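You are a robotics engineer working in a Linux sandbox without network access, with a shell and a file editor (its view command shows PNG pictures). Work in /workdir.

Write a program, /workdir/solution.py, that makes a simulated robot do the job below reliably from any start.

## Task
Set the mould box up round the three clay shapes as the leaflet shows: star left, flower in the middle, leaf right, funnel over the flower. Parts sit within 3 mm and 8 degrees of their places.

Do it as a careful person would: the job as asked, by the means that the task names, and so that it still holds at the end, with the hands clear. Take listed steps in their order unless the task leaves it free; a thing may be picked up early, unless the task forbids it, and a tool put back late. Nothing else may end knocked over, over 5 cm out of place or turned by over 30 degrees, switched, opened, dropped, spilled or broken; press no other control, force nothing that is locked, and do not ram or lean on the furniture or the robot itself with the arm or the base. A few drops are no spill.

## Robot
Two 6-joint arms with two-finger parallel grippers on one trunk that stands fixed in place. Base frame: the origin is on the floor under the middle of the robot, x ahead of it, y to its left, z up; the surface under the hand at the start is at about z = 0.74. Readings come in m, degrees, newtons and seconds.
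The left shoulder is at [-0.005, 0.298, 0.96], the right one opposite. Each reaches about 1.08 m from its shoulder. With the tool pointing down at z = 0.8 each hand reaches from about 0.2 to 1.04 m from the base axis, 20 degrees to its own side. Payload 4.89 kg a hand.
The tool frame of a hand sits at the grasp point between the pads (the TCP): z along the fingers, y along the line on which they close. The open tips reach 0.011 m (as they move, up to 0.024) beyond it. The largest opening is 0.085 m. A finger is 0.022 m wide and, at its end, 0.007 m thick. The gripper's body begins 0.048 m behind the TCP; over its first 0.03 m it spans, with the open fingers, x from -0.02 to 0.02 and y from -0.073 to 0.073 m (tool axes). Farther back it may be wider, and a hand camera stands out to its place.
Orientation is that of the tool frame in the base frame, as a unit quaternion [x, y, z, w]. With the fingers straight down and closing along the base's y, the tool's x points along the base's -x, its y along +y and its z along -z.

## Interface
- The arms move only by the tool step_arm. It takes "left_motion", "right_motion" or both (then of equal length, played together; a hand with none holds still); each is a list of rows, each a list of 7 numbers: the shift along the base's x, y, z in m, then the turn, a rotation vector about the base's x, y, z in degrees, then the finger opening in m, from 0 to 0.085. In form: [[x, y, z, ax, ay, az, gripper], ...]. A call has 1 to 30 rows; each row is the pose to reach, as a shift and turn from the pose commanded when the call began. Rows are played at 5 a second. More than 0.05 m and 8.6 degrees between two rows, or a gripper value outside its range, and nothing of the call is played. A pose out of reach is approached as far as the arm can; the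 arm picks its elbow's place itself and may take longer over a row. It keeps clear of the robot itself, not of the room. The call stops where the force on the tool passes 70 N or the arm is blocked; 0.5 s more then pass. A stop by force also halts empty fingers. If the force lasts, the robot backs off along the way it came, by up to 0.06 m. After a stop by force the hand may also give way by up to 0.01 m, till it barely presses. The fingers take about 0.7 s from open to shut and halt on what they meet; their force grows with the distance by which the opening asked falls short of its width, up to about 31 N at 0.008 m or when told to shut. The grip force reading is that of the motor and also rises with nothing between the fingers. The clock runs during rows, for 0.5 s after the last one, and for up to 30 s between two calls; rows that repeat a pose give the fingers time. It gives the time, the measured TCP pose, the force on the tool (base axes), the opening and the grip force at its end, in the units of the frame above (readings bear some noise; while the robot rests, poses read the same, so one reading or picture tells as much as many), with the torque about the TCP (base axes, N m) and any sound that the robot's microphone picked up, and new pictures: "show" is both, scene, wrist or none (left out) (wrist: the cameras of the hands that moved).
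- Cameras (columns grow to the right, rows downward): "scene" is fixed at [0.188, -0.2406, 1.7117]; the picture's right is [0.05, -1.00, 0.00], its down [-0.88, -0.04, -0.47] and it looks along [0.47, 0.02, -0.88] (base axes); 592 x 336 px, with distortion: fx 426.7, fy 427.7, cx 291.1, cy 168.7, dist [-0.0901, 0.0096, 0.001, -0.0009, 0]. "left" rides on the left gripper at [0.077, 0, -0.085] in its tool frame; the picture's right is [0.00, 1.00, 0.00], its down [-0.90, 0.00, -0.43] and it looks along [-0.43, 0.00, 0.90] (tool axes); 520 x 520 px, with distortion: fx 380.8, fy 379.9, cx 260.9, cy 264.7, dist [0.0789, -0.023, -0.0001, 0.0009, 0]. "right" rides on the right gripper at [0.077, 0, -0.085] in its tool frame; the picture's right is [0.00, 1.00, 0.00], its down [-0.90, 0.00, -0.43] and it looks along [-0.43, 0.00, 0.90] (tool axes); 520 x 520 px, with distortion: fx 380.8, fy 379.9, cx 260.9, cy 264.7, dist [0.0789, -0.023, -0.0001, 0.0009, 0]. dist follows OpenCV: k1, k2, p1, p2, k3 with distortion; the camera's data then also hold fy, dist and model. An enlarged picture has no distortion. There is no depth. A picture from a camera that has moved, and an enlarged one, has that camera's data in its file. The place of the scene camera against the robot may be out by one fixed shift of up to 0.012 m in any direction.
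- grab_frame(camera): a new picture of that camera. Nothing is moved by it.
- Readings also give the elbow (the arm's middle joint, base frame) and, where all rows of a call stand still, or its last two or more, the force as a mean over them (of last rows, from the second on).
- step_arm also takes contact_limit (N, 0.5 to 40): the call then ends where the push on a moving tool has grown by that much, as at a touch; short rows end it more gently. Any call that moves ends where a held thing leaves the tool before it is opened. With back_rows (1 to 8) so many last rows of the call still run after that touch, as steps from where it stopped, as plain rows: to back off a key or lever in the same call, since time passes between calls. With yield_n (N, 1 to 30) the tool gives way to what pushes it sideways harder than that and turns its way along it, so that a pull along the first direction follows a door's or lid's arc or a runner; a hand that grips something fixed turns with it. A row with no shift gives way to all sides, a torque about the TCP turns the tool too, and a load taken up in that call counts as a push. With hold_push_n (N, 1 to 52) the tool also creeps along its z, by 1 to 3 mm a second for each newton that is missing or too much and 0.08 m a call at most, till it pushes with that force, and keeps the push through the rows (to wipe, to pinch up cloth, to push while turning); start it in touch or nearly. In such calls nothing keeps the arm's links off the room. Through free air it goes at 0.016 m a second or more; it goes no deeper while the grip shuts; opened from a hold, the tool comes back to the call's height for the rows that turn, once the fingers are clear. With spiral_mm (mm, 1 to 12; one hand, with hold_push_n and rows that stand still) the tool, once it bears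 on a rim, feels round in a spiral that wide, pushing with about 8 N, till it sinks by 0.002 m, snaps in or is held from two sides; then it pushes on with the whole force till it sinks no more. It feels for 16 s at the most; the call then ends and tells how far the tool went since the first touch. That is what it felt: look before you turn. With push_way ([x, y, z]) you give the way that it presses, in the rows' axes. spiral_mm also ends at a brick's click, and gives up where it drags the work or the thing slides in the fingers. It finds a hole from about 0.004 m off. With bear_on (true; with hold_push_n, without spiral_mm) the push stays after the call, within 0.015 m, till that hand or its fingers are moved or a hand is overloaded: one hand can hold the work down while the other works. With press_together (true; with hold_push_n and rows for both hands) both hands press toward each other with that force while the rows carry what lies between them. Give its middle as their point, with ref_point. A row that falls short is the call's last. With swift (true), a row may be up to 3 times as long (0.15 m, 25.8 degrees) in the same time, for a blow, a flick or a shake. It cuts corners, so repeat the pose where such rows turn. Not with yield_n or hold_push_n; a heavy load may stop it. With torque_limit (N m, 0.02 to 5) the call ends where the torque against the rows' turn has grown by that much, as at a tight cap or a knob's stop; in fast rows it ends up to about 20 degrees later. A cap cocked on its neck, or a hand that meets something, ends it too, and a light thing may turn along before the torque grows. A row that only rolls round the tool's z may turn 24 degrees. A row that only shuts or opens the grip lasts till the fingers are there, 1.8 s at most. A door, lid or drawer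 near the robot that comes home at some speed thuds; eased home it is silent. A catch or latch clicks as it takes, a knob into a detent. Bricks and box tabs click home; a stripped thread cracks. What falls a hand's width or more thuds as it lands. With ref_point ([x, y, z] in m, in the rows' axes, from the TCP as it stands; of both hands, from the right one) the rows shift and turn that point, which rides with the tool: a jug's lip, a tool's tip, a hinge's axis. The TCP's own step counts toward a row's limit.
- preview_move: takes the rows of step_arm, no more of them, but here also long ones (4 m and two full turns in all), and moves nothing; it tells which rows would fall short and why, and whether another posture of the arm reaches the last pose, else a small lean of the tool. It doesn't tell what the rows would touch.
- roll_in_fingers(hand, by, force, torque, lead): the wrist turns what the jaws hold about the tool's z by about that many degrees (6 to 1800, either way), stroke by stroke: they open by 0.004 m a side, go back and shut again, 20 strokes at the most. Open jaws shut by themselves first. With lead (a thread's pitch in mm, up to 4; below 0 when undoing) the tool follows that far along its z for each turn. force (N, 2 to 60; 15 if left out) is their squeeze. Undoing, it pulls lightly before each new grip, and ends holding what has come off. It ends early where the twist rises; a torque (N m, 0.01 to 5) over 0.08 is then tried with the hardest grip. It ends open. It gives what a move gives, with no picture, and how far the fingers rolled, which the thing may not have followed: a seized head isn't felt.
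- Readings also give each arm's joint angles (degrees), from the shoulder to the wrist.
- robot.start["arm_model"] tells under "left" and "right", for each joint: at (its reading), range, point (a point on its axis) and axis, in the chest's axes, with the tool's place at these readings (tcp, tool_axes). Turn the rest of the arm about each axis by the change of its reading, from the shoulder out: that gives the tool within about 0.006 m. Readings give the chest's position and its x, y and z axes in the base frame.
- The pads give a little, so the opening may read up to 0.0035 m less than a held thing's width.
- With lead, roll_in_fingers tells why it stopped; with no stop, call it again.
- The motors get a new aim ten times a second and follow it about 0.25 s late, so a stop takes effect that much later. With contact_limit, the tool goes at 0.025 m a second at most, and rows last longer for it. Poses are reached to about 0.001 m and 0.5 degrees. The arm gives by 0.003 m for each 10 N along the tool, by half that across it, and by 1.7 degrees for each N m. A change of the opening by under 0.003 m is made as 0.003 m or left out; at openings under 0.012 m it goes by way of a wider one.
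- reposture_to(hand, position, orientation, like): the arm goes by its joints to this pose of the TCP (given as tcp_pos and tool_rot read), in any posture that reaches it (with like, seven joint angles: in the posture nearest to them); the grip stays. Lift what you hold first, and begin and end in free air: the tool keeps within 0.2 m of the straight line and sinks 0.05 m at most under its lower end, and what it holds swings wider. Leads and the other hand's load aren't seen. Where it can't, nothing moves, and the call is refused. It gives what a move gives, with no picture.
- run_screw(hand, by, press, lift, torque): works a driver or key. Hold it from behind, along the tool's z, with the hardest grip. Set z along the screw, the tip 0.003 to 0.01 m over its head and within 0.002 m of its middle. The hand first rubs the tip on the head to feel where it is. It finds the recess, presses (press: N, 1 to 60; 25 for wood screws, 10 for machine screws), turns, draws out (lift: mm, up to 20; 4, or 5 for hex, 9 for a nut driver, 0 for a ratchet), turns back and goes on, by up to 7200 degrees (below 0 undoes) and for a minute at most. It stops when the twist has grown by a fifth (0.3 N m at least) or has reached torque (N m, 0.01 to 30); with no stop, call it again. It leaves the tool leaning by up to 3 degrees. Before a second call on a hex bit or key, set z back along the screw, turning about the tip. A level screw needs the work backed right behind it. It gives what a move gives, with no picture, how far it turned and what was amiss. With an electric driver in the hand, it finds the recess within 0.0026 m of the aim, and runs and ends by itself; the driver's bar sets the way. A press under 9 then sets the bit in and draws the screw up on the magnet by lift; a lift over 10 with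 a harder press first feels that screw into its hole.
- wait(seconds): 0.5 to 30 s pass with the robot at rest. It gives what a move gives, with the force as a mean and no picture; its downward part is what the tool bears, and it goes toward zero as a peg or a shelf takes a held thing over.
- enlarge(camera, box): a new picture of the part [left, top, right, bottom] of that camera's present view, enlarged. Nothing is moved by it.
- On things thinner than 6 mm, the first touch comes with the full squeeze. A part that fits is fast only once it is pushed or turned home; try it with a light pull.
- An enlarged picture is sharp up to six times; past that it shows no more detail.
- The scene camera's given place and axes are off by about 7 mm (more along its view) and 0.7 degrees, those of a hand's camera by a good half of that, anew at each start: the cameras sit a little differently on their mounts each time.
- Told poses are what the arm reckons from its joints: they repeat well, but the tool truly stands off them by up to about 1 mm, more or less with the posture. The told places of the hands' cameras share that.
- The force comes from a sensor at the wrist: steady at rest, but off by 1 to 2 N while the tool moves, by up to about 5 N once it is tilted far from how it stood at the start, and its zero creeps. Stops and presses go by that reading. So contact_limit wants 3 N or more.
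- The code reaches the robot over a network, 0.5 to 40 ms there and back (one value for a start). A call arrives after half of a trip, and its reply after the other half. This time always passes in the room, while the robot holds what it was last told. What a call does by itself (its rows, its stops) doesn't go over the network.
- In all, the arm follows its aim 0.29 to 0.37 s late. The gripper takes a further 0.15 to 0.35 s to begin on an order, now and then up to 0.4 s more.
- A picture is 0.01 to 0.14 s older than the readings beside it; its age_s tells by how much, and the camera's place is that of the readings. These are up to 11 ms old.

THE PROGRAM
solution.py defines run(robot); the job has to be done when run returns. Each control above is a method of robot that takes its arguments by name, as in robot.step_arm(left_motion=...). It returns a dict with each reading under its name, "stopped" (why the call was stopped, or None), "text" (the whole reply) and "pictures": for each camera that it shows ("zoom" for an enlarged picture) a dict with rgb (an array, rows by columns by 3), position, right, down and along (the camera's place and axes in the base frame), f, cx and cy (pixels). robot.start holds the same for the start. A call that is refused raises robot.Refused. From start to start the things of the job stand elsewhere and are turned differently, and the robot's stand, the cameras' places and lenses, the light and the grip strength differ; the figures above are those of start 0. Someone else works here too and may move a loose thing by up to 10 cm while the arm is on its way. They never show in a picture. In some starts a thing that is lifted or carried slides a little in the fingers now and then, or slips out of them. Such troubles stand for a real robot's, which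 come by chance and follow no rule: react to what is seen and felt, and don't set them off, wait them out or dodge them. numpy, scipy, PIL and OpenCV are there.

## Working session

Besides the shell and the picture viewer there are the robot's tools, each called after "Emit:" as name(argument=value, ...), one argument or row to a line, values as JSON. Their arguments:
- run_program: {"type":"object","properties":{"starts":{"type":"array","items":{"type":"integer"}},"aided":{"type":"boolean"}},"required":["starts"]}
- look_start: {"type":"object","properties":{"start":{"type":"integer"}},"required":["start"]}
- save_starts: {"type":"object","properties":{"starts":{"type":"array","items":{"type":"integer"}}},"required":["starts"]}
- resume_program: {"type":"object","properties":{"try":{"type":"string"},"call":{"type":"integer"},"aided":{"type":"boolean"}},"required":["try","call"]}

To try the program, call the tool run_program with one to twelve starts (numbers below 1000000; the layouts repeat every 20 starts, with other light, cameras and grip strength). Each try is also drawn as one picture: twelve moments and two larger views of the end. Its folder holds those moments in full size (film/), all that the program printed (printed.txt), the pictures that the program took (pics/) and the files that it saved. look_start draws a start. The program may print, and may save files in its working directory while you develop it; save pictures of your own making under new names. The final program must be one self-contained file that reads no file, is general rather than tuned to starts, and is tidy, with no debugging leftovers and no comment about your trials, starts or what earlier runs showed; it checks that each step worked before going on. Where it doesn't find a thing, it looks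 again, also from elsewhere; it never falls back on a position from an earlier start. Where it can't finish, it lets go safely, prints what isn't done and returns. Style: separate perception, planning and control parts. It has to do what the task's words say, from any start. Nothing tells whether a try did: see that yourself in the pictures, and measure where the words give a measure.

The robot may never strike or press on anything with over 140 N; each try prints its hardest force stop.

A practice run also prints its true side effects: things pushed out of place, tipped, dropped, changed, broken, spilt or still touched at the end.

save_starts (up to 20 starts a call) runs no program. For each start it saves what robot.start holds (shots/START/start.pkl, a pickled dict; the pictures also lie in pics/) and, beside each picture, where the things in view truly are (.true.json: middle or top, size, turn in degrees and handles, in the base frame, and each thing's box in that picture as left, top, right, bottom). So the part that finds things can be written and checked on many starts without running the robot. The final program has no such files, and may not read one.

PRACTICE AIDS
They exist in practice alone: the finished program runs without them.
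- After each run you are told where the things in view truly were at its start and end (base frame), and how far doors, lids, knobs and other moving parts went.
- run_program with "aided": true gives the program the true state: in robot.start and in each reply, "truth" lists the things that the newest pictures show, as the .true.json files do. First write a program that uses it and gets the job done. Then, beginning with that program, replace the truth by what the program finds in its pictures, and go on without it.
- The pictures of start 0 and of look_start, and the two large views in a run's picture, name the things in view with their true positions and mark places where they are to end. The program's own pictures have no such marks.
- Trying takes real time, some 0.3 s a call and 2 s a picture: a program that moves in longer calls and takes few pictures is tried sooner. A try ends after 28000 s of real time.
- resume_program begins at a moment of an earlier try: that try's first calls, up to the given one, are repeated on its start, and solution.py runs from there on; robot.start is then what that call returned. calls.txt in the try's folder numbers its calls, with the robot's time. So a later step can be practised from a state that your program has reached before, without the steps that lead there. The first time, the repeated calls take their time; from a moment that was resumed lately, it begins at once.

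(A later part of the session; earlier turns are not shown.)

```bash
cd /workdir; ls; cat dev/build.sh; wc -l src/*.py; awk 'length>120 {print FILENAME": "FNR}' src/*.py
```

```text
dev
pics
runs
shots
solution.py
src
start0
#!/bin/bash
# build.sh [debug] [extra]
cd /workdir; python3 - "$@" <<'P'
import glob,sys
s='\n\n'.join(open(f).read().rstrip('\n')+'\n' for f in sorted(glob.glob('src/*.py')))
for a in sys.argv[1:]: s+='\n\n'+open(f'dev/{a}.py').read()
compile(s,'solution.py','exec'); open('solution.py','w').write(s); print(len(s.splitlines()),'lines')
P
    16 src/00_head.py
   185 src/01_geometry.py
   180 src/02_kit.py
   103 src/03_robot_model.py
    70 src/04_pictures.py
   164 src/05_fitting.py
   169 src/06_search.py
   147 src/07_colours.py
   236 src/08_scene.py
   127 src/09_paths.py
   321 src/10_grips.py
   117 src/11_hand.py
   196 src/12_looking.py
   275 src/13_assembly.py
  2306 total
```

```bash
cd /workdir; dev/build.sh debug; cat dev/debug.py | head -80
```

```text
2412 lines
# ---- development recorder (never part of the final file)
import pickle as _pk, time as _tm, traceback as _tb
class _Stream:
    n=0
    def __init__(s,name,mode): s.f=open(name,mode); s.b='b' in mode
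    def __len__(s): return s.n
    def append(s,x):
        s.n+=1
        if s.b: _pk.dump(x,s.f)
        else: s.f.write(x+'\n')
        s.f.flush()
_LOG=_Stream('log.txt','w'); _PICS=_Stream('pics.pkl','wb'); _ST={'t':0,'where':[]}
def _say(*a): _LOG.append(f"[{_ST['t']:.0f}s cpu{_tm.process_time():.0f}] "+' '.join(str(x) for x in a))
np.set_printoptions(suppress=True,precision=2,linewidth=200)
def _pp(p): return f"{(p[:3,3]*1e3).round(1)} t{tilt_of(p):.1f} y{yaw_of(p):.1f}"
def _wrap(cls,name,after=None):
    f=getattr(cls,name)
    def g(self,*a,**k):
        _ST['where'].append(name)
        try:
            r=f(self,*a,**k)
            if after: after(self,r,*a,**k)
            return r
        except Trouble as e:
            if not getattr(e,'seen',0): e.seen=1; _say('TROUBLE in','/'.join(_ST['where']),e)
            raise
        finally: _ST['where'].pop()
    setattr(cls,name,g)
_look=Hand.look
def _look2(self,*a):
    p=_look(self,*a); p.n=len(_PICS); sc=_ST['A'].scene
    _PICS.append(dict(where='/'.join(_ST['where']),side=self.side,jpg=cv2.imencode('.png',p.rgb)[1],tool=p.tool,f=p.f,centre=p.centre,opening=p.opening,truth=_ST.get('truth'),held=self.held,load=self.load and self.load.kind.name,
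      scene=sc and dict(clutter=[h.pieces for h in sc.clutter],board=sc.board.copy(),base=sc.base.copy(),parts=[(q.kind.name,q.pose.copy(),q.seat) for q in sc.parts]),call=_ST.get('n')))
    return p
Hand.look=_look2
_FITS=[]
_fp=fit_pose; _sp=search_pose
def _name(s): return next((k.name for k in KINDS if k.solid is s),{id(BASE):'base',id(BOARD):'board',id(PEG_SOLID):'peg'}.get(id(s),'base'))
def fit_pose(solid,pose,pictures,*a,**k):
    r=_fp(solid,pose,pictures,*a,**k)
    if not _ST.get('quiet'):
        _FITS.append((_name(solid),[p.n for p in pictures],pose,r.pose))
        _say('   fit',len(_FITS)-1,_name(solid),'pics',[p.n for p in pictures],f'sup {r.support:.2f}/{r.in_sight:.2f} n{r.seen} d',((apply(r.pose,solid.centre)-apply(pose,solid.centre))*1e3).round(1),turn_between(pose,r.pose).round(1))
    return r
def search_pose(kind,spot,pictures,*a,**k):
    _ST['quiet']=1; r=_sp(kind,spot,pictures,*a,**k); _ST['quiet']=0; _FITS.append((kind.name,[p.n for p in pictures],r.pose,r.pose))
    _say('   search',len(_FITS)-1,kind.name,(spot*1e3).round(),'pics',[p.n for p in pictures],f'sup {r.support:.2f}/{r.in_sight:.2f}',_pp(r.pose)); return r
_wrap(Crew,'find_kit',lambda s,r,a:_say('kit base',_pp(s.scene.base),'board',_pp(s.scene.board)))
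_wrap(Crew,'survey',lambda s,r:_say('survey',[(p.kind.name,p.seat,*(p.middle*1e3).round().astype(int).tolist(),round(tilt_of(p.pose))) for p in s.scene.parts],'missing',[k.name for k in KINDS if s.scene.missing(k)]))
_wrap(Crew,'measure',lambda s,r,h,p:_say('measured',h.side,p.kind.name,(p.middle*1e3).round(1),_pp(p.pose)))
_wrap(TransferPlanner,'cheapest',lambda s,r:_say('PLAN',s.kind.name,r and f"cost {r.cost:.1f} {r.picker.side}->{r.placer.side} w {r.pick_grip.width*1e3:.0f}/{r.place_grip.width*1e3:.0f} gripcost {r.pick_grip.cost:.1f} tilt {180-tilt_of(s.part.pose@r.pick_grip.tool):.0f}/{180-tilt_of(r.place_grip.tool):.0f} seat {r.seat} tcp {(r.place_grip.tool[:3,3]*1e3).round(1)}"))
_wrap(Hand,'creep',lambda s,r,g,*a:_say('  creep','TOUCH' if r else '','err',((s.pose[:3,3]-g[:3,3])*1e3).round(2),f"{angle_between(s.pose,g):.2f}",'F',np.round(s.reading[s.side+'_ft_force'],1),'call',_ST['n']))
_wrap(Hand,'shut_on',lambda s,r,p,g:_say(' shut',f'{s.width*1e3:.1f} vs {g.width*1e3:.1f}'))
_wrap(Crew,'travel'); _wrap(Crew,'find_peg')
_wrap(TransferPlanner,'any_pick',lambda s,r:_say('ANYPICK',r and f"{r[0].side} w {r[1].width*1e3:.1f} room {r[1].room*1e3:.0f} cost {r[1].cost:.1f} tilt {180-tilt_of(s.part.pose@r[1].tool):.0f}"))
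for _n in('take','hand_over','measure_load','measure_seat','insert','confirm','final_check','put_down','mount','advance','free_hands','shove'): _wrap(Assembler,_n,(lambda n:lambda s,r,*a,**k:_say('done',n,'call',_ST['n']) if n in('insert','mount','hand_over','put_down','final_check') else None)(_n))
_init=Assembler.__init__
def _init2(s,r): _ST['A']=s; _init(s,r)
Assembler.__init__=_init2
_run=run
def _inject(robot,n,k): return getattr(robot,n)(**k)
def run(robot):
    class Spy:
        start=robot.start; Refused=robot.Refused
        def __getattr__(s,n):
            def f(**k):
                r=_inject(robot,n,k); _ST['n']=_ST.get('n',0)+1; _ST['t']=r.get('time',_ST['t'])
                if 'truth' in r and r.get('pictures'): _ST['truth']=r['truth']
                if r.get('stopped') and 'contact_limit' not in k: _say('STOPPED',r['stopped'],'call',_ST['n'])
                if r.get('stopped') and 'contact_limit' in k: _say('  stop:',str(r['stopped'])[:70])
                for line in r.get('text','').splitlines():
                    if 'sound' in line or 'heard' in line or 'short' in line: _say('TEXT',line[:200])
                return r
            return f
    try: _run(Spy())
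    except Exception: _say(_tb.format_exc()); print(_tb.format_exc()[-900:])
    A=_ST['A']; import resource; _say('end maxrss MB',resource.getrusage(resource.RUSAGE_SELF).ru_maxrss//1024)
    _pk.dump(dict(start={k:v for k,v in robot.start.items() if k!='text'},fits=_FITS,mounts={h.side:h.camera.mount for h in A.hands}),open('rec.pkl','wb'))
```

Emit:
run_program(
  starts=[66,67,68,69,70,71,72,73,74,75],
  aided=true,
)

```text
start 66: the program ran to its end; ended at 928 s after 448 calls; force stops 0; side effects: none; picture: runs/024_start66/film.png
truly, at the start (base frame, m): cream clay star middle [0.551, -0.22, 0.75], turned -133.0 degrees; brown clay flower middle [0.51, -0.282, 0.751], turned 66.0 degrees; grey clay leaf middle [0.514, -0.1, 0.752], turned -163.0 degrees; pink key stud middle [0.561, -0.169, 0.752], turned 90.0 degrees; pink key stud middle [0.557, 0.064, 0.752], turned 45.0 degrees; long blue wall middle [0.633, 0.19, 0.781], turned -90.0 degrees; long blue wall middle [0.743, 0.19, 0.781], turned -90.0 degrees; short blue wall middle [0.798, 0.19, 0.781], turned -90.0 degrees; short blue wall middle [0.688, 0.19, 0.781], turned -90.0 degrees; orange corner clip middle [0.846, -0.246, 0.761], turned -135.0 degrees; orange corner clip middle [0.686, -0.242, 0.761], turned -90.0 degrees; orange corner clip middle [0.763, -0.223, 0.761], turned 66.0 degrees; orange corner clip middle [0.85, 0.053, 0.761], turned 88.0 degrees; white funnel bridge middle [0.7, -0.385, 0.773], turned 103.0 degrees; yellow t-shirt middle [0.717, -0.525, 0.775], its own corners (two of the hem, then the upper outer ends) [[0.637, -0.52, 0.742], [0.712, -0.502, 0.741], [0.734, -0.623, 0.741], [0.656, -0.452, 0.743]], the middle of its top edge [0.809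, -0.577, 0.742], 17% lying open; black mould base middle [0.728, -0.03, 0.763], turned -90.0 degrees
truly, at the end (base frame, m): cream clay star middle [0.728, 0.012, 0.775], turned 90.0 degrees; brown clay flower middle [0.728, -0.03, 0.775], turned 90.0 degrees; grey clay leaf middle [0.728, -0.072, 0.775], turned 90.0 degrees; pink key stud middle [0.754, -0.009, 0.776], turned -51.0 degrees; pink key stud middle [0.702, -0.051, 0.776], turned -3.0 degrees; long blue wall middle [0.769, -0.03, 0.788], turned -90.0 degrees; long blue wall middle [0.688, -0.03, 0.788], turned -90.0 degrees; short blue wall middle [0.729, -0.098, 0.788], turned 180.0 degrees; short blue wall middle [0.728, 0.038, 0.788], turned 180.0 degrees; orange corner clip middle [0.761, -0.09, 0.811], turned 90.0 degrees; orange corner clip middle [0.696, -0.09, 0.811], turned 0.0 degrees; orange corner clip middle [0.761, 0.03, 0.811], turned 180.0 degrees; orange corner clip middle [0.695, 0.031, 0.811], turned -90.0 degrees; white funnel bridge middle [0.728, -0.03, 0.827], turned -90.0 degrees; black mould base middle [0.728, -0.03, 0.763], turned -90.0 degrees; mould parts board middle [0.718, -0.03, 0.753], turned -90.0 degrees
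The stud is in place.
The stud is in place.
The leaf is in place.
The star is in place.
The flower is in place.
The long wall is in place.
The long wall is in place.
The short wall is in place.
The short wall is in place.
The clip is in place.
The clip is in place.
The clip is in place.
The clip is in place.
The bridge is in place.
The mould box is set up.

start 67: the program ran to its end; ended at 970 s after 470 calls; force stops 0; side effects: none; picture: runs/024_start67/film.png
truly, at the start (base frame, m): cream clay star middle [0.513, -0.18, 0.765], turned -90.0 degrees; grey clay leaf middle [0.513, -0.12, 0.765], turned -90.0 degrees; pink key stud middle [0.458, -0.093, 0.752], turned -73.0 degrees; pink key stud middle [0.471, -0.009, 0.764], turned 116.0 degrees; long blue wall middle [0.533, 0.24, 0.781], turned -90.0 degrees; long blue wall middle [0.643, 0.24, 0.781], turned -90.0 degrees; short blue wall middle [0.698, 0.24, 0.781], turned -90.0 degrees; short blue wall middle [0.588, 0.24, 0.781], turned -90.0 degrees; orange corner clip middle [0.582, -0.126, 0.761], turned 178.0 degrees; orange corner clip middle [0.586, -0.192, 0.761], turned -90.0 degrees; orange corner clip middle [0.752, -0.095, 0.761], turned -104.0 degrees; orange corner clip middle [0.723, -0.15, 0.761], turned -93.0 degrees; white funnel bridge middle [0.671, -0.261, 0.773], turned -136.0 degrees; yellow t-shirt middle [0.617, -0.475, 0.775], its own corners (two of the hem, then the upper outer ends) [[0.537, -0.47, 0.742], [0.612, -0.452, 0.741], [0.634, -0.573, 0.741], [0.556, -0.402, 0.743]], the middle of its top edge [0.709, -0.527, 0.742], 17% lying open; black mould base middle [0.628, 0.02, 0.763], turned -90.0 degrees; mould parts board middle [0.618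, 0.02, 0.753], turned -90.0 degrees
truly, at the end (base frame, m): cream clay star middle [0.627, 0.062, 0.775], turned -90.0 degrees; brown clay flower middle [0.628, 0.02, 0.775], turned -90.0 degrees; grey clay leaf middle [0.628, -0.022, 0.775], turned -90.0 degrees; pink key stud middle [0.602, -0.001, 0.776], turned -125.0 degrees; pink key stud middle [0.654, 0.041, 0.776], turned 101.0 degrees; long blue wall middle [0.668, 0.02, 0.788], turned -90.0 degrees; long blue wall middle [0.587, 0.019, 0.788], turned -90.0 degrees; short blue wall middle [0.628, -0.048, 0.788], turned -180.0 degrees; short blue wall middle [0.628, 0.088, 0.788], turned -180.0 degrees; orange corner clip middle [0.595, -0.041, 0.811], turned 0.0 degrees; orange corner clip middle [0.66, 0.08, 0.811], turned 180.0 degrees; orange corner clip middle [0.595, 0.08, 0.811], turned -90.0 degrees; orange corner clip middle [0.661, -0.04, 0.811], turned 90.0 degrees; white funnel bridge middle [0.628, 0.02, 0.827], turned 90.0 degrees; black mould base middle [0.628, 0.02, 0.763], turned -90.0 degrees; mould parts board middle [0.618, 0.02, 0.753], turned -90.0 degrees
The stud is in place.
The stud is in place.
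The leaf is in place.
The star is in place.
The flower is in place.
The long wall is in place.
The long wall is in place.
The short wall is in place.
The short wall is in place.
The clip is in place.
The clip is in place.
Trouble: the fingers shut to 0.0 mm on a clip of 17.6 mm
The clip is in place.
The clip is in place.
The bridge is in place.
The mould box is set up.

start 68: the program ran to its end; ended at 795 s after 416 calls; force stops 0; side effects: none; picture: runs/024_start68/film.png
truly, at the start (base frame, m): cream clay star middle [0.538, -0.312, 0.751], turned 6.0 degrees; brown clay flower middle [0.613, -0.34, 0.765], turned -90.0 degrees; grey clay leaf middle [0.54, -0.219, 0.751], turned -69.0 degrees; pink key stud middle [0.612, -0.137, 0.764], turned -23.0 degrees; pink key stud middle [0.653, -0.268, 0.764], turned 41.0 degrees; long blue wall middle [0.633, 0.14, 0.781], turned -90.0 degrees; long blue wall middle [0.743, 0.14, 0.781], turned -90.0 degrees; short blue wall middle [0.798, 0.14, 0.781], turned -90.0 degrees; short blue wall middle [0.688, 0.14, 0.781], turned -90.0 degrees; orange corner clip middle [0.822, -0.212, 0.761], turned -33.0 degrees; orange corner clip middle [0.699, -0.216, 0.761], turned -175.0 degrees; orange corner clip middle [0.845, -0.071, 0.761], turned -23.0 degrees; orange corner clip middle [0.756, -0.278, 0.761], turned 158.0 degrees; white funnel bridge middle [0.742, -0.404, 0.773], turned -141.0 degrees; yellow t-shirt middle [0.717, -0.575, 0.775], its own corners (two of the hem, then the upper outer ends) [[0.637, -0.57, 0.742], [0.712, -0.552, 0.741], [0.734, -0.673, 0.741], [0.657, -0.502, 0.743]], the middle of its top edge [0.809, -0.627, 0.742], 17% lying open; black mould base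 middle [0.728, -0.08, 0.763], turned -90.0 degrees
truly, at the end (base frame, m): cream clay star middle [0.728, -0.037, 0.775], turned -90.0 degrees; brown clay flower middle [0.728, -0.079, 0.775], turned -90.0 degrees; grey clay leaf middle [0.728, -0.122, 0.775], turned 90.0 degrees; pink key stud middle [0.702, -0.101, 0.776], turned -111.0 degrees; pink key stud middle [0.754, -0.058, 0.776], turned 61.0 degrees; long blue wall middle [0.769, -0.079, 0.788], turned -90.0 degrees; long blue wall middle [0.688, -0.08, 0.788], turned -90.0 degrees; short blue wall middle [0.728, -0.148, 0.788], turned 0.0 degrees; short blue wall middle [0.728, -0.012, 0.788], turned 180.0 degrees; orange corner clip middle [0.762, -0.14, 0.811], turned 90.0 degrees; orange corner clip middle [0.695, -0.14, 0.811], turned 0.0 degrees; orange corner clip middle [0.696, -0.019, 0.811], turned -90.0 degrees; orange corner clip middle [0.761, -0.019, 0.811], turned 180.0 degrees; white funnel bridge middle [0.728, -0.079, 0.827], turned -89.0 degrees; black mould base middle [0.728, -0.08, 0.763], turned -90.0 degrees; mould parts board middle [0.718, -0.08, 0.753], turned -90.0 degrees
The stud is in place.
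The stud is in place.
The leaf is in place.
The star is in place.
The flower is in place.
The long wall is in place.
The long wall is in place.
The short wall is in place.
The short wall is in place.
The clip is in place.
The clip is in place.
The clip is in place.
The clip is in place.
The bridge is in place.
The mould box is set up.

start 69: the program ran to its end; ended at 845 s after 446 calls; force stops 0; side effects: none; picture: runs/024_start69/film.png
truly, at the start (base frame, m): cream clay star middle [0.613, -0.23, 0.765], turned -90.0 degrees; brown clay flower middle [0.648, -0.388, 0.763], turned 115.0 degrees; grey clay leaf middle [0.553, -0.201, 0.752], turned 95.0 degrees; pink key stud middle [0.582, 0.076, 0.764], turned 77.0 degrees; pink key stud middle [0.578, -0.022, 0.764], turned -141.0 degrees; long blue wall middle [0.633, 0.19, 0.781], turned -90.0 degrees; long blue wall middle [0.743, 0.19, 0.781], turned -90.0 degrees; short blue wall middle [0.798, 0.19, 0.781], turned -90.0 degrees; short blue wall middle [0.688, 0.19, 0.781], turned -90.0 degrees; orange corner clip middle [0.702, -0.173, 0.761], turned -78.0 degrees; orange corner clip middle [0.685, -0.242, 0.761], turned -90.0 degrees; orange corner clip middle [0.812, -0.165, 0.761], turned -11.0 degrees; orange corner clip middle [0.844, -0.252, 0.761], turned -167.0 degrees; white funnel bridge middle [0.75, -0.361, 0.773], turned -124.0 degrees; yellow t-shirt middle [0.717, -0.525, 0.775], its own corners (two of the hem, then the upper outer ends) [[0.636, -0.52, 0.742], [0.712, -0.502, 0.741], [0.733, -0.623, 0.741], [0.656, -0.452, 0.743]], the middle of its top edge [0.809, -0.578, 0.742], 17% lying open; black mould base middle [0.728, -0.03, 0.763], turned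 -90.0 degrees
truly, at the end (base frame, m): cream clay star middle [0.728, 0.011, 0.775], turned -90.0 degrees; brown clay flower middle [0.728, -0.031, 0.775], turned -90.0 degrees; grey clay leaf middle [0.728, -0.072, 0.775], turned 90.0 degrees; pink key stud middle [0.754, -0.01, 0.776], turned 21.0 degrees; pink key stud middle [0.702, -0.052, 0.776], turned -25.0 degrees; long blue wall middle [0.769, -0.031, 0.788], turned -90.0 degrees; long blue wall middle [0.688, -0.031, 0.788], turned -90.0 degrees; short blue wall middle [0.728, -0.098, 0.788], turned -180.0 degrees; short blue wall middle [0.728, 0.037, 0.788], turned -180.0 degrees; orange corner clip middle [0.761, 0.03, 0.811], turned 179.0 degrees; orange corner clip middle [0.696, -0.091, 0.811], turned 0.0 degrees; orange corner clip middle [0.761, -0.091, 0.811], turned 90.0 degrees; orange corner clip middle [0.695, 0.029, 0.811], turned -90.0 degrees; white funnel bridge middle [0.728, -0.031, 0.827], turned 90.0 degrees; black mould base middle [0.728, -0.031, 0.763], turned -90.0 degrees; mould parts board middle [0.718, -0.03, 0.753], turned -90.0 degrees
The stud is in place.
The stud is in place.
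The leaf is in place.
The star is in place.
The flower is in place.
The long wall is in place.
The long wall is in place.
The short wall is in place.
The short wall is in place.
The clip is in place.
The clip is in place.
The clip is in place.
The clip is in place.
The bridge is in place.
The mould box is set up.

start 70: the program ran to its end; ended at 932 s after 463 calls; force stops 0; side effects: none; picture: runs/024_start70/film.png
truly, at the start (base frame, m): cream clay star middle [0.47, -0.214, 0.751], turned 0.0 degrees; brown clay flower middle [0.475, -0.287, 0.751], turned -10.0 degrees; grey clay leaf middle [0.563, -0.1, 0.763], turned 110.0 degrees; long blue wall middle [0.583, 0.19, 0.781], turned -90.0 degrees; long blue wall middle [0.693, 0.19, 0.781], turned -90.0 degrees; short blue wall middle [0.748, 0.19, 0.781], turned -90.0 degrees; short blue wall middle [0.638, 0.19, 0.781], turned -90.0 degrees; orange corner clip middle [0.637, -0.21, 0.761], turned 60.0 degrees; orange corner clip middle [0.801, -0.104, 0.761], turned -88.0 degrees; orange corner clip middle [0.79, 0.157, 0.761], turned 77.0 degrees; orange corner clip middle [0.773, -0.171, 0.761], turned 92.0 degrees; white funnel bridge middle [0.781, -0.333, 0.773], turned -52.0 degrees; black mould base middle [0.678, -0.03, 0.763], turned -90.0 degrees; mould parts board middle [0.668, -0.03, 0.753], turned -90.0 degrees; yellow t-shirt middle [0.667, -0.525, 0.775], its own corners (two of the hem, then the upper outer ends) [[0.586, -0.52, 0.742], [0.662, -0.502, 0.741], [0.683, -0.623, 0.741], [0.606, -0.452, 0.743]], the middle of its top edge [0.759, -0.578, 0.742], 17% lying open; mould leaflet middle [0.935, -0.03, 0.873], turned -90.0 degrees
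truly, at the end (base frame, m): cream clay star middle [0.678, 0.011, 0.775], turned 90.0 degrees; brown clay flower middle [0.678, -0.031, 0.775], turned 90.0 degrees; grey clay leaf middle [0.679, -0.072, 0.775], turned 90.0 degrees; pink key stud middle [0.705, -0.01, 0.776], turned -98.0 degrees; pink key stud middle [0.652, -0.052, 0.776], turned 126.0 degrees; long blue wall middle [0.719, -0.031, 0.788], turned -90.0 degrees; long blue wall middle [0.638, -0.031, 0.788], turned -90.0 degrees; short blue wall middle [0.678, -0.099, 0.788], turned -180.0 degrees; short blue wall middle [0.678, 0.037, 0.788], turned -180.0 degrees; orange corner clip middle [0.645, -0.091, 0.811], turned 0.0 degrees; orange corner clip middle [0.645, 0.029, 0.811], turned -90.0 degrees; orange corner clip middle [0.712, -0.091, 0.811], turned 91.0 degrees; orange corner clip middle [0.711, 0.03, 0.811], turned -180.0 degrees; white funnel bridge middle [0.678, -0.031, 0.827], turned -90.0 degrees; black mould base middle [0.678, -0.03, 0.763], turned -90.0 degrees; mould parts board middle [0.668, -0.03, 0.753], turned -90.0 degrees
The stud is in place.
The stud is in place.
The flower is in place.
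The leaf is in place.
The star is in place.
The long wall is in place.
The long wall is in place.
The short wall is in place.
The short wall is in place.
The clip is in place.
The clip is in place.
The clip is in place.
The clip is in place.
The bridge is in place.
The mould box is set up.

start 71: the program ran to its end; ended at 2877 s after 1063 calls; force stops 0; side effects: none; picture: runs/024_start71/film.png
truly, at the start (base frame, m): cream clay star middle [0.428, -0.141, 0.751], turned -60.0 degrees; brown clay flower middle [0.446, -0.248, 0.751], turned -95.0 degrees; grey clay leaf middle [0.45, -0.005, 0.752], turned 58.0 degrees; pink key stud middle [0.479, 0.019, 0.764], turned -4.0 degrees; pink key stud middle [0.496, 0.077, 0.764], turned -25.0 degrees; long blue wall middle [0.533, 0.24, 0.781], turned -90.0 degrees; long blue wall middle [0.643, 0.24, 0.781], turned -90.0 degrees; short blue wall middle [0.698, 0.24, 0.781], turned -90.0 degrees; short blue wall middle [0.588, 0.24, 0.781], turned -90.0 degrees; orange corner clip middle [0.585, -0.122, 0.761], turned -90.0 degrees; orange corner clip middle [0.738, -0.155, 0.761], turned -110.0 degrees; orange corner clip middle [0.574, -0.182, 0.761], turned -121.0 degrees; orange corner clip middle [0.678, -0.116, 0.761], turned -127.0 degrees; white funnel bridge middle [0.689, -0.314, 0.773], turned -172.0 degrees; yellow t-shirt middle [0.617, -0.475, 0.775], its own corners (two of the hem, then the upper outer ends) [[0.536, -0.47, 0.742], [0.612, -0.452, 0.741], [0.633, -0.573, 0.741], [0.556, -0.402, 0.743]], the middle of its top edge [0.709, -0.528, 0.742], 17% lying open; black mould base middle [0.628, 0.02, 0.763], turned -90.0 degrees
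truly, at the end (base frame, m): cream clay star middle [0.628, 0.062, 0.775], turned 90.0 degrees; brown clay flower middle [0.629, 0.02, 0.775], turned -90.0 degrees; grey clay leaf middle [0.628, -0.022, 0.775], turned 90.0 degrees; pink key stud middle [0.603, -0.001, 0.776], turned 22.0 degrees; pink key stud middle [0.654, 0.041, 0.776], turned 9.0 degrees; long blue wall middle [0.669, 0.02, 0.788], turned -90.0 degrees; long blue wall middle [0.588, 0.02, 0.788], turned -90.0 degrees; short blue wall middle [0.628, -0.048, 0.788], turned -180.0 degrees; short blue wall middle [0.628, 0.088, 0.788], turned -180.0 degrees; orange corner clip middle [0.661, 0.081, 0.811], turned 180.0 degrees; orange corner clip middle [0.595, 0.081, 0.811], turned -90.0 degrees; orange corner clip middle [0.595, -0.041, 0.811], turned 0.0 degrees; orange corner clip middle [0.661, -0.041, 0.811], turned 90.0 degrees; white funnel bridge middle [0.628, 0.02, 0.827], turned 89.0 degrees; black mould base middle [0.628, 0.02, 0.763], turned -90.0 degrees; mould parts board middle [0.618, 0.02, 0.753], turned -90.0 degrees
The stud is in place.
The stud is in place.
The leaf is in place.
Trouble: the star has to be put aside for now
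Trouble: the star has to be put aside for now
Trouble: the star has to be put aside for now
Trouble: the star has to be put aside for now
Trouble: the star has to be put aside for now
Trouble: the star has to be put aside for now
Trouble: the star has to be put aside for now
Trouble: the star has to be put aside for now
Trouble: the star has to be put aside for now
Trouble: the star has to be put aside for now
Trouble: the star has to be put aside for now
Trouble: the star has to be put aside for now
The star is in place.
The flower is in place.
The long wall is in place.
The long wall is in place.
The short wall is in place.
The short wall is in place.
The clip is in place.
The clip is in place.
The clip is in place.
The clip is in place.
The bridge is in place.
The mould box is set up.

start 72: the program ran to its end; ended at 1111 s after 549 calls; force stops 0; side effects: none; picture: runs/024_start72/film.png
truly, at the start (base frame, m): cream clay star middle [0.476, -0.246, 0.751], turned 139.0 degrees; brown clay flower middle [0.633, -0.32, 0.763], turned 105.0 degrees; grey clay leaf middle [0.603, -0.181, 0.765], turned -69.0 degrees; pink key stud middle [0.578, 0.073, 0.764], turned -112.0 degrees; pink key stud middle [0.555, 0.04, 0.764], turned -173.0 degrees; long blue wall middle [0.583, 0.19, 0.781], turned -90.0 degrees; long blue wall middle [0.693, 0.19, 0.781], turned -90.0 degrees; short blue wall middle [0.748, 0.19, 0.781], turned -90.0 degrees; short blue wall middle [0.638, 0.19, 0.781], turned -90.0 degrees; orange corner clip middle [0.795, 0.05, 0.761], turned 173.0 degrees; orange corner clip middle [0.665, -0.163, 0.761], turned -85.0 degrees; orange corner clip middle [0.795, -0.17, 0.761], turned -14.0 degrees; orange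 corner clip middle [0.807, -0.08, 0.761], turned 84.0 degrees; white funnel bridge middle [0.776, -0.332, 0.773], turned 28.0 degrees; black mould base middle [0.678, -0.03, 0.763], turned -90.0 degrees; mould parts board middle [0.668, -0.03, 0.753], turned -90.0 degrees
truly, at the end (base frame, m): cream clay star middle [0.678, 0.016, 0.775], turned -91.0 degrees; brown clay flower middle [0.678, -0.026, 0.775], turned -91.0 degrees; grey clay leaf middle [0.677, -0.068, 0.775], turned -89.0 degrees; pink key stud middle [0.704, -0.006, 0.776], turned -27.0 degrees; pink key stud middle [0.652, -0.047, 0.776], turned -119.0 degrees; long blue wall middle [0.719, -0.027, 0.788], turned -90.0 degrees; long blue wall middle [0.637, -0.026, 0.788], turned -91.0 degrees; short blue wall middle [0.677, -0.094, 0.788], turned 179.0 degrees; short blue wall middle [0.679, 0.042, 0.788], turned 180.0 degrees; orange corner clip middle [0.712, 0.034, 0.811], turned 180.0 degrees; orange corner clip middle [0.644, -0.087, 0.811], turned -1.0 degrees; orange corner clip middle [0.711, -0.087, 0.811], turned 90.0 degrees; orange corner clip middle [0.646, 0.035, 0.811], turned -91.0 degrees; white funnel bridge middle [0.678, -0.025, 0.827], turned -90.0 degrees; black mould base middle [0.678, -0.026, 0.763], turned -90.0 degrees; mould parts board middle [0.668, -0.03, 0.753], turned -90.0 degrees
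The stud is in place.
The stud is in place.
The leaf is in place.
The star is in place.
The flower is in place.
The long wall is in place.
The long wall is in place.
Trouble: the short wall has left the right hand
The short wall is in place.
The short wall is in place.
Trouble: the clip has shifted in the fingers too far to be set in
The clip is in place.
The clip is in place.
The clip is in place.
The clip is in place.
The bridge is in place.
The mould box is set up.

start 73: the program ran to its end; ended at 980 s after 464 calls; force stops 0; side effects: none; picture: runs/024_start73/film.png
truly, at the start (base frame, m): cream clay star middle [0.47, -0.211, 0.751], turned 154.0 degrees; brown clay flower middle [0.491, -0.276, 0.755], turned 84.0 degrees; grey clay leaf middle [0.474, -0.058, 0.752], turned 1.0 degrees; pink key stud middle [0.492, -0.137, 0.752], turned -146.0 degrees; pink key stud middle [0.613, -0.161, 0.764], turned 151.0 degrees; long blue wall middle [0.583, 0.24, 0.781], turned -90.0 degrees; long blue wall middle [0.693, 0.24, 0.781], turned -90.0 degrees; short blue wall middle [0.748, 0.24, 0.781], turned -90.0 degrees; short blue wall middle [0.638, 0.24, 0.781], turned -90.0 degrees; orange corner clip middle [0.799, -0.185, 0.761], turned -51.0 degrees; orange corner clip middle [0.643, -0.113, 0.761], turned -177.0 degrees; orange corner clip middle [0.699, -0.154, 0.761], turned 101.0 degrees; orange corner clip middle [0.804, -0.073, 0.761], turned -170.0 degrees; white funnel bridge middle [0.735, -0.282, 0.773], turned 150.0 degrees; yellow t-shirt middle [0.667, -0.475, 0.775], its own corners (two of the hem, then the upper outer ends) [[0.586, -0.47, 0.742], [0.662, -0.452, 0.741], [0.683, -0.573, 0.741], [0.606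, -0.402, 0.743]], the middle of its top edge [0.759, -0.528, 0.742], 17% lying open; black mould base middle [0.678, 0.02, 0.763], turned -90.0 degrees
truly, at the end (base frame, m): cream clay star middle [0.678, 0.062, 0.775], turned 90.0 degrees; brown clay flower middle [0.678, 0.02, 0.775], turned -90.0 degrees; grey clay leaf middle [0.678, -0.022, 0.775], turned -90.0 degrees; pink key stud middle [0.652, -0.001, 0.776], turned -36.0 degrees; pink key stud middle [0.704, 0.041, 0.776], turned -79.0 degrees; long blue wall middle [0.718, 0.02, 0.788], turned -90.0 degrees; long blue wall middle [0.637, 0.02, 0.788], turned -90.0 degrees; short blue wall middle [0.678, -0.048, 0.788], turned 180.0 degrees; short blue wall middle [0.678, 0.088, 0.788], turned 180.0 degrees; orange corner clip middle [0.711, -0.041, 0.811], turned 90.0 degrees; orange corner clip middle [0.645, -0.04, 0.811], turned 0.0 degrees; orange corner clip middle [0.711, 0.081, 0.811], turned -180.0 degrees; orange corner clip middle [0.645, 0.08, 0.811], turned -90.0 degrees; white funnel bridge middle [0.678, 0.02, 0.827], turned -91.0 degrees; black mould base middle [0.678, 0.02, 0.763], turned -90.0 degrees; mould parts board middle [0.668, 0.02, 0.753], turned -90.0 degrees
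The stud is in place.
The stud is in place.
The leaf is in place.
The flower is in place.
The star is in place.
The long wall is in place.
The long wall is in place.
The short wall is in place.
The short wall is in place.
The clip is in place.
The clip is in place.
The clip is in place.
The clip is in place.
The bridge is in place.
The mould box is set up.

start 74: the program ran to its end; ended at 840 s after 428 calls; force stops 0; side effects: none; picture: runs/024_start74/film.png
truly, at the start (base frame, m): cream clay star middle [0.563, -0.18, 0.765], turned -90.0 degrees; brown clay flower middle [0.543, -0.326, 0.763], turned -167.0 degrees; grey clay leaf middle [0.491, -0.15, 0.751], turned 23.0 degrees; pink key stud middle [0.537, -0.039, 0.764], turned -120.0 degrees; pink key stud middle [0.594, 0.14, 0.764], turned -87.0 degrees; long blue wall middle [0.583, 0.24, 0.781], turned -90.0 degrees; long blue wall middle [0.693, 0.24, 0.781], turned -90.0 degrees; short blue wall middle [0.748, 0.24, 0.781], turned -90.0 degrees; short blue wall middle [0.638, 0.24, 0.781], turned -90.0 degrees; orange corner clip middle [0.763, -0.202, 0.761], turned -104.0 degrees; orange corner clip middle [0.621, -0.164, 0.761], turned -100.0 degrees; orange corner clip middle [0.793, -0.029, 0.761], turned -91.0 degrees; orange corner clip middle [0.691, -0.109, 0.761], turned -97.0 degrees; white funnel bridge middle [0.75, -0.317, 0.773], turned 66.0 degrees; black mould base middle [0.678, 0.02, 0.763], turned -90.0 degrees; mould parts board middle [0.668, 0.02, 0.753], turned -90.0 degrees
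truly, at the end (base frame, m): cream clay star middle [0.678, 0.062, 0.775], turned -90.0 degrees; brown clay flower middle [0.679, 0.019, 0.775], turned -90.0 degrees; grey clay leaf middle [0.678, -0.022, 0.775], turned 90.0 degrees; pink key stud middle [0.653, -0.001, 0.776], turned -129.0 degrees; pink key stud middle [0.705, 0.041, 0.776], turned -128.0 degrees; long blue wall middle [0.719, 0.02, 0.788], turned -90.0 degrees; long blue wall middle [0.638, 0.019, 0.788], turned -90.0 degrees; short blue wall middle [0.678, -0.048, 0.788], turned 180.0 degrees; short blue wall middle [0.679, 0.088, 0.788], turned -180.0 degrees; orange corner clip middle [0.711, -0.04, 0.811], turned 90.0 degrees; orange corner clip middle [0.646, -0.041, 0.811], turned 0.0 degrees; orange corner clip middle [0.645, 0.08, 0.811], turned -90.0 degrees; orange corner clip middle [0.711, 0.08, 0.811], turned 180.0 degrees; white funnel bridge middle [0.679, 0.02, 0.827], turned 90.0 degrees; black mould base middle [0.679, 0.02, 0.763], turned -90.0 degrees; mould parts board middle [0.668, 0.02, 0.753], turned -90.0 degrees
The stud is in place.
The stud is in place.
The leaf is in place.
The star is in place.
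The flower is in place.
The long wall is in place.
The long wall is in place.
The short wall is in place.
The short wall is in place.
The clip is in place.
The clip is in place.
The clip is in place.
The clip is in place.
The bridge is in place.
The mould box is set up.

start 75: the program ran to its end; ended at 949 s after 476 calls; force stops 0; side effects: none; picture: runs/024_start75/film.png
truly, at the start (base frame, m): cream clay star middle [0.663, -0.18, 0.765], turned -90.0 degrees; brown clay flower middle [0.686, -0.293, 0.763], turned 141.0 degrees; grey clay leaf middle [0.595, -0.141, 0.752], turned 83.0 degrees; pink key stud middle [0.686, 0.053, 0.764], turned -176.0 degrees; pink key stud middle [0.589, -0.095, 0.752], turned -71.0 degrees; long blue wall middle [0.683, 0.24, 0.781], turned -90.0 degrees; long blue wall middle [0.793, 0.24, 0.781], turned -90.0 degrees; short blue wall middle [0.848, 0.24, 0.781], turned -90.0 degrees; short blue wall middle [0.738, 0.24, 0.781], turned -90.0 degrees; orange corner clip middle [0.757, -0.123, 0.761], turned -94.0 degrees; orange corner clip middle [0.735, -0.192, 0.761], turned -90.0 degrees; orange corner clip middle [0.889, 0.135, 0.761], turned -142.0 degrees; orange corner clip middle [0.885, -0.164, 0.761], turned -10.0 degrees; white funnel bridge middle [0.856, -0.248, 0.773], turned 93.0 degrees; black mould base middle [0.778, 0.02, 0.763], turned -90.0 degrees; mould parts board middle [0.768, 0.02, 0.753], turned -90.0 degrees
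truly, at the end (base frame, m): cream clay star middle [0.778, 0.062, 0.775], turned -90.0 degrees; brown clay flower middle [0.778, 0.02, 0.775], turned -90.0 degrees; grey clay leaf middle [0.778, -0.022, 0.775], turned 89.0 degrees; pink key stud middle [0.804, 0.041, 0.776], turned 140.0 degrees; pink key stud middle [0.753, -0.001, 0.776], turned -87.0 degrees; long blue wall middle [0.819, 0.02, 0.788], turned -90.0 degrees; long blue wall middle [0.738, 0.02, 0.788], turned -90.0 degrees; short blue wall middle [0.778, -0.048, 0.788], turned 0.0 degrees; short blue wall middle [0.778, 0.088, 0.788], turned 180.0 degrees; orange corner clip middle [0.812, -0.041, 0.811], turned 90.0 degrees; orange corner clip middle [0.745, -0.04, 0.811], turned 0.0 degrees; orange corner clip middle [0.811, 0.081, 0.811], turned 180.0 degrees; orange corner clip middle [0.745, 0.081, 0.811], turned -90.0 degrees; white funnel bridge middle [0.778, 0.019, 0.827], turned 90.0 degrees; black mould base middle [0.778, 0.02, 0.763], turned -90.0 degrees; mould parts board middle [0.768, 0.02, 0.753], turned -90.0 degrees
The stud is in place.
The stud is in place.
The leaf is in place.
The star is in place.
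The flower is in place.
The long wall is in place.
The long wall is in place.
The short wall is in place.
The short wall is in place.
Trouble: the clip is no longer where it was
The clip is in place.
The clip is in place.
The clip is in place.
The clip is in place.
The bridge is in place.
The mould box is set up.
```

```bash
cd /workdir/runs; grep -nE "TROUBLE|PLAN|ANYPICK|TEXT|done|measured" 024_start71/log.txt | sed -n 12,110p | cut -c1-220
```

```text
112:[283s cpu53] PLAN leaf cost 7.9 right->left w 13/25 gripcost 0.6 tilt 18/15 seat 0 tcp [-2.4  0.  27.2]
132:[326s cpu53] done hand_over call 139
154:[346s cpu54] done insert call 151
160:[346s cpu54] done mount call 153
161:[346s cpu128] PLAN star None
162:[346s cpu133] ANYPICK right w 6.0 room 9 cost 0.4 tilt 0
169:[399s cpu133] TROUBLE in advance the star has to be put aside for now
172:[413s cpu133] done put_down call 165
199:[476s cpu138] measured right star [ 327.8 -224.1  750.3] [ 327.8 -224.1  753.2] t179.8 y88.4
208:[489s cpu139] measured right flower [ 445.1 -248.3  752.5] [ 445.1 -248.3  749.6] t0.3 y175.3
209:[489s cpu210] PLAN star None
210:[489s cpu215] ANYPICK left w 6.0 room 9 cost 0.4 tilt 0
217:[542s cpu215] TROUBLE in advance the star has to be put aside for now
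220:[560s cpu215] done put_down call 212
247:[624s cpu220] measured right star [ 322.4 -239.1  750. ] [ 322.4 -239.1  752.9] t179.3 y90.3
259:[646s cpu221] measured right flower [ 445.4 -248.4  752.5] [ 445.4 -248.4  749.6] t0.4 y-5.0
260:[646s cpu291] PLAN star None
261:[646s cpu295] ANYPICK left w 6.0 room 9 cost 0.4 tilt 1
268:[701s cpu296] TROUBLE in advance the star has to be put aside for now
271:[720s cpu296] done put_down call 263
297:[786s cpu300] measured left stud [654.2  41.2 775.5] [654.2  41.2 773.5] t0.0 y-0.0
303:[805s cpu301] measured right star [ 325.6 -235.7  750.1] [ 325.6 -235.7  753. ] t179.5 y89.1
315:[827s cpu303] measured right flower [ 445.2 -248.3  752.4] [ 445.2 -248.3  749.5] t0.3 y-5.1
316:[827s cpu371] PLAN star None
317:[827s cpu376] ANYPICK left w 6.0 room 9 cost 0.4 tilt 1
324:[882s cpu376] TROUBLE in advance the star has to be put aside for now
327:[900s cpu376] done put_down call 320
354:[964s cpu381] measured right star [ 325.2 -236.8  750.1] [ 325.2 -236.8  753. ] t179.8 y-89.0
366:[986s cpu382] measured right flower [ 445.2 -248.3  752.5] [ 445.2 -248.3  749.6] t0.3 y-5.1
367:[986s cpu452] PLAN star None
368:[986s cpu456] ANYPICK left w 6.0 room 9 cost 0.4 tilt 0
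375:[1041s cpu456] TROUBLE in advance the star has to be put aside for now
378:[1059s cpu456] done put_down call 370
405:[1122s cpu461] measured right star [ 325.8 -237.6  750.3] [ 325.8 -237.6  753.2] t179.8 y92.4
414:[1136s cpu462] measured right flower [ 445.3 -248.3  752.6] [ 445.3 -248.4  749.7] t0.3 y-5.0
415:[1136s cpu529] PLAN star None
416:[1136s cpu533] ANYPICK left w 6.0 room 9 cost 0.4 tilt 0
423:[1189s cpu533] TROUBLE in advance the star has to be put aside for now
426:[1207s cpu534] done put_down call 417
452:[1274s cpu538] measured left stud [654.2  41.3 775.3] [654.2  41.3 773.3] t0.0 y-0.0
458:[1294s cpu539] measured right star [ 321.2 -240.4  750. ] [ 321.2 -240.4  752.9] t179.9 y89.3
470:[1316s cpu541] measured right flower [ 445.1 -248.2  752.5] [ 445.1 -248.2  749.6] t0.3 y175.1
471:[1316s cpu611] PLAN star None
472:[1316s cpu615] ANYPICK left w 6.0 room 9 cost 0.4 tilt 0
479:[1371s cpu616] TROUBLE in advance the star has to be put aside for now
482:[1389s cpu616] done put_down call 475
509:[1454s cpu621] measured right star [ 325.4 -236.8  750.1] [ 325.4 -236.8  753. ] t179.7 y-88.9
521:[1476s cpu622] measured right flower [ 445.3 -248.3  752.3] [ 445.3 -248.3  749.4] t0.3 y175.0
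522:[1476s cpu690] PLAN star None
523:[1476s cpu694] ANYPICK left w 6.0 room 9 cost 0.4 tilt 0
530:[1531s cpu694] TROUBLE in advance the star has to be put aside for now
533:[1550s cpu694] done put_down call 525
560:[1612s cpu698] measured right star [ 326.5 -235.5  749.9] [ 326.5 -235.5  752.8] t179.7 y-89.6
572:[1634s cpu700] measured right flower [ 445.1 -248.2  752.7] [ 445.1 -248.2  749.8] t0.3 y-4.8
573:[1634s cpu769] PLAN star None
574:[1634s cpu774] ANYPICK left w 6.0 room 9 cost 0.4 tilt 0
581:[1689s cpu774] TROUBLE in advance the star has to be put aside for now
584:[1707s cpu774] done put_down call 575
611:[1771s cpu779] measured right star [ 325.1 -237.9  750.1] [ 325.1 -237.9  753. ] t179.6 y-88.2
623:[1792s cpu780] measured right flower [ 445.2 -248.3  752.6] [ 445.2 -248.3  749.7] t0.3 y175.1
624:[1792s cpu852] PLAN star None
625:[1792s cpu856] ANYPICK left w 6.0 room 9 cost 0.4 tilt 0
632:[1847s cpu856] TROUBLE in advance the star has to be put aside for now
635:[1865s cpu856] done put_down call 625
662:[1930s cpu861] measured right star [ 326.  -237.7  749.9] [ 326.  -237.7  752.8] t179.8 y-86.7
671:[1944s cpu863] measured right flower [ 445.2 -248.3  752.7] [ 445.2 -248.3  749.8] t0.3 y175.0
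672:[1944s cpu934] PLAN star None
673:[1944s cpu939] ANYPICK left w 6.0 room 9 cost 0.4 tilt 0
680:[1997s cpu939] TROUBLE in advance the star has to be put aside for now
683:[2015s cpu939] done put_down call 672
710:[2079s cpu944] measured right star [ 324.  -238.7  750.2] [ 324.  -238.8  753.1] t179.7 y90.8
722:[2100s cpu945] measured right flower [ 445.1 -248.4  752.5] [ 445.1 -248.4  749.6] t0.3 y-4.8
723:[2100s cpu1016] PLAN star None
724:[2100s cpu1020] ANYPICK left w 6.0 room 9 cost 0.4 tilt 0
731:[2156s cpu1021] TROUBLE in advance the star has to be put aside for now
734:[2174s cpu1021] done put_down call 722
760:[2241s cpu1025] measured left stud [654.5  41.  775.9] [654.5  41.  773.9] t0.0 y-0.0
766:[2260s cpu1027] measured right star [ 325.  -238.2  750.2] [ 325.1 -238.2  753.1] t179.7 y91.8
778:[2282s cpu1028] measured right flower [ 445.1 -248.3  752.6] [ 445.1 -248.3  749.7] t0.3 y-5.0
779:[2282s cpu1064] PLAN star cost 6.8 left->right w 6/30 gripcost 0.5 tilt 0/0 seat 0 tcp [ 0.   0.  26.7]
799:[2364s cpu1065] done hand_over call 785
821:[2386s cpu1066] done insert call 797
827:[2386s cpu1066] done mount call 799
828:[2386s cpu1066] PLAN flower cost 1.2 right->right w 30/30 gripcost 0.9 tilt 0/0 seat 0 tcp [ 0.   0.  28.2]
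856:[2417s cpu1067] done insert call 816
862:[2417s cpu1068] done mount call 818
868:[2433s cpu1068] measured left long wall [533.2 239.8 779.9] [533.  239.9 753.9] t0.5 y90.1
869:[2433s cpu1068] PLAN long wall cost 0.2 left->left w 6/6 gripcost 0.1 tilt 1/0 seat 0 tcp [-0.   0.  59.4]
885:[2466s cpu1069] done insert call 842
891:[2466s cpu1069] done mount call 844
897:[2476s cpu1069] measured left long wall [643.  240.4 779.9] [642.8 240.5 753.9] t0.6 y90.2
898:[2476s cpu1069] PLAN long wall cost 0.4 left->left w 6/6 gripcost 0.1 tilt 1/0 seat 1 tcp [-0.   0.  59.4]
914:[2508s cpu1070] done insert call 867
920:[2508s cpu1070] done mount call 869
926:[2518s cpu1070] measured left short wall [588.2 240.1 779.9] [588.1 240.  753.9] t0.3 y89.8
927:[2518s cpu1071] PLAN short wall cost 0.3 left->left w 6/6 gripcost 0.1 tilt 0/0 seat 0 tcp [-0.   0.  59.4]
947:[2561s cpu1071] done insert call 894
953:[2561s cpu1072] done mount call 896
959:[2578s cpu1072] measured left short wall [698.3 240.3 780.2] [698.2 240.3 754.2] t0.1 y89.9
```

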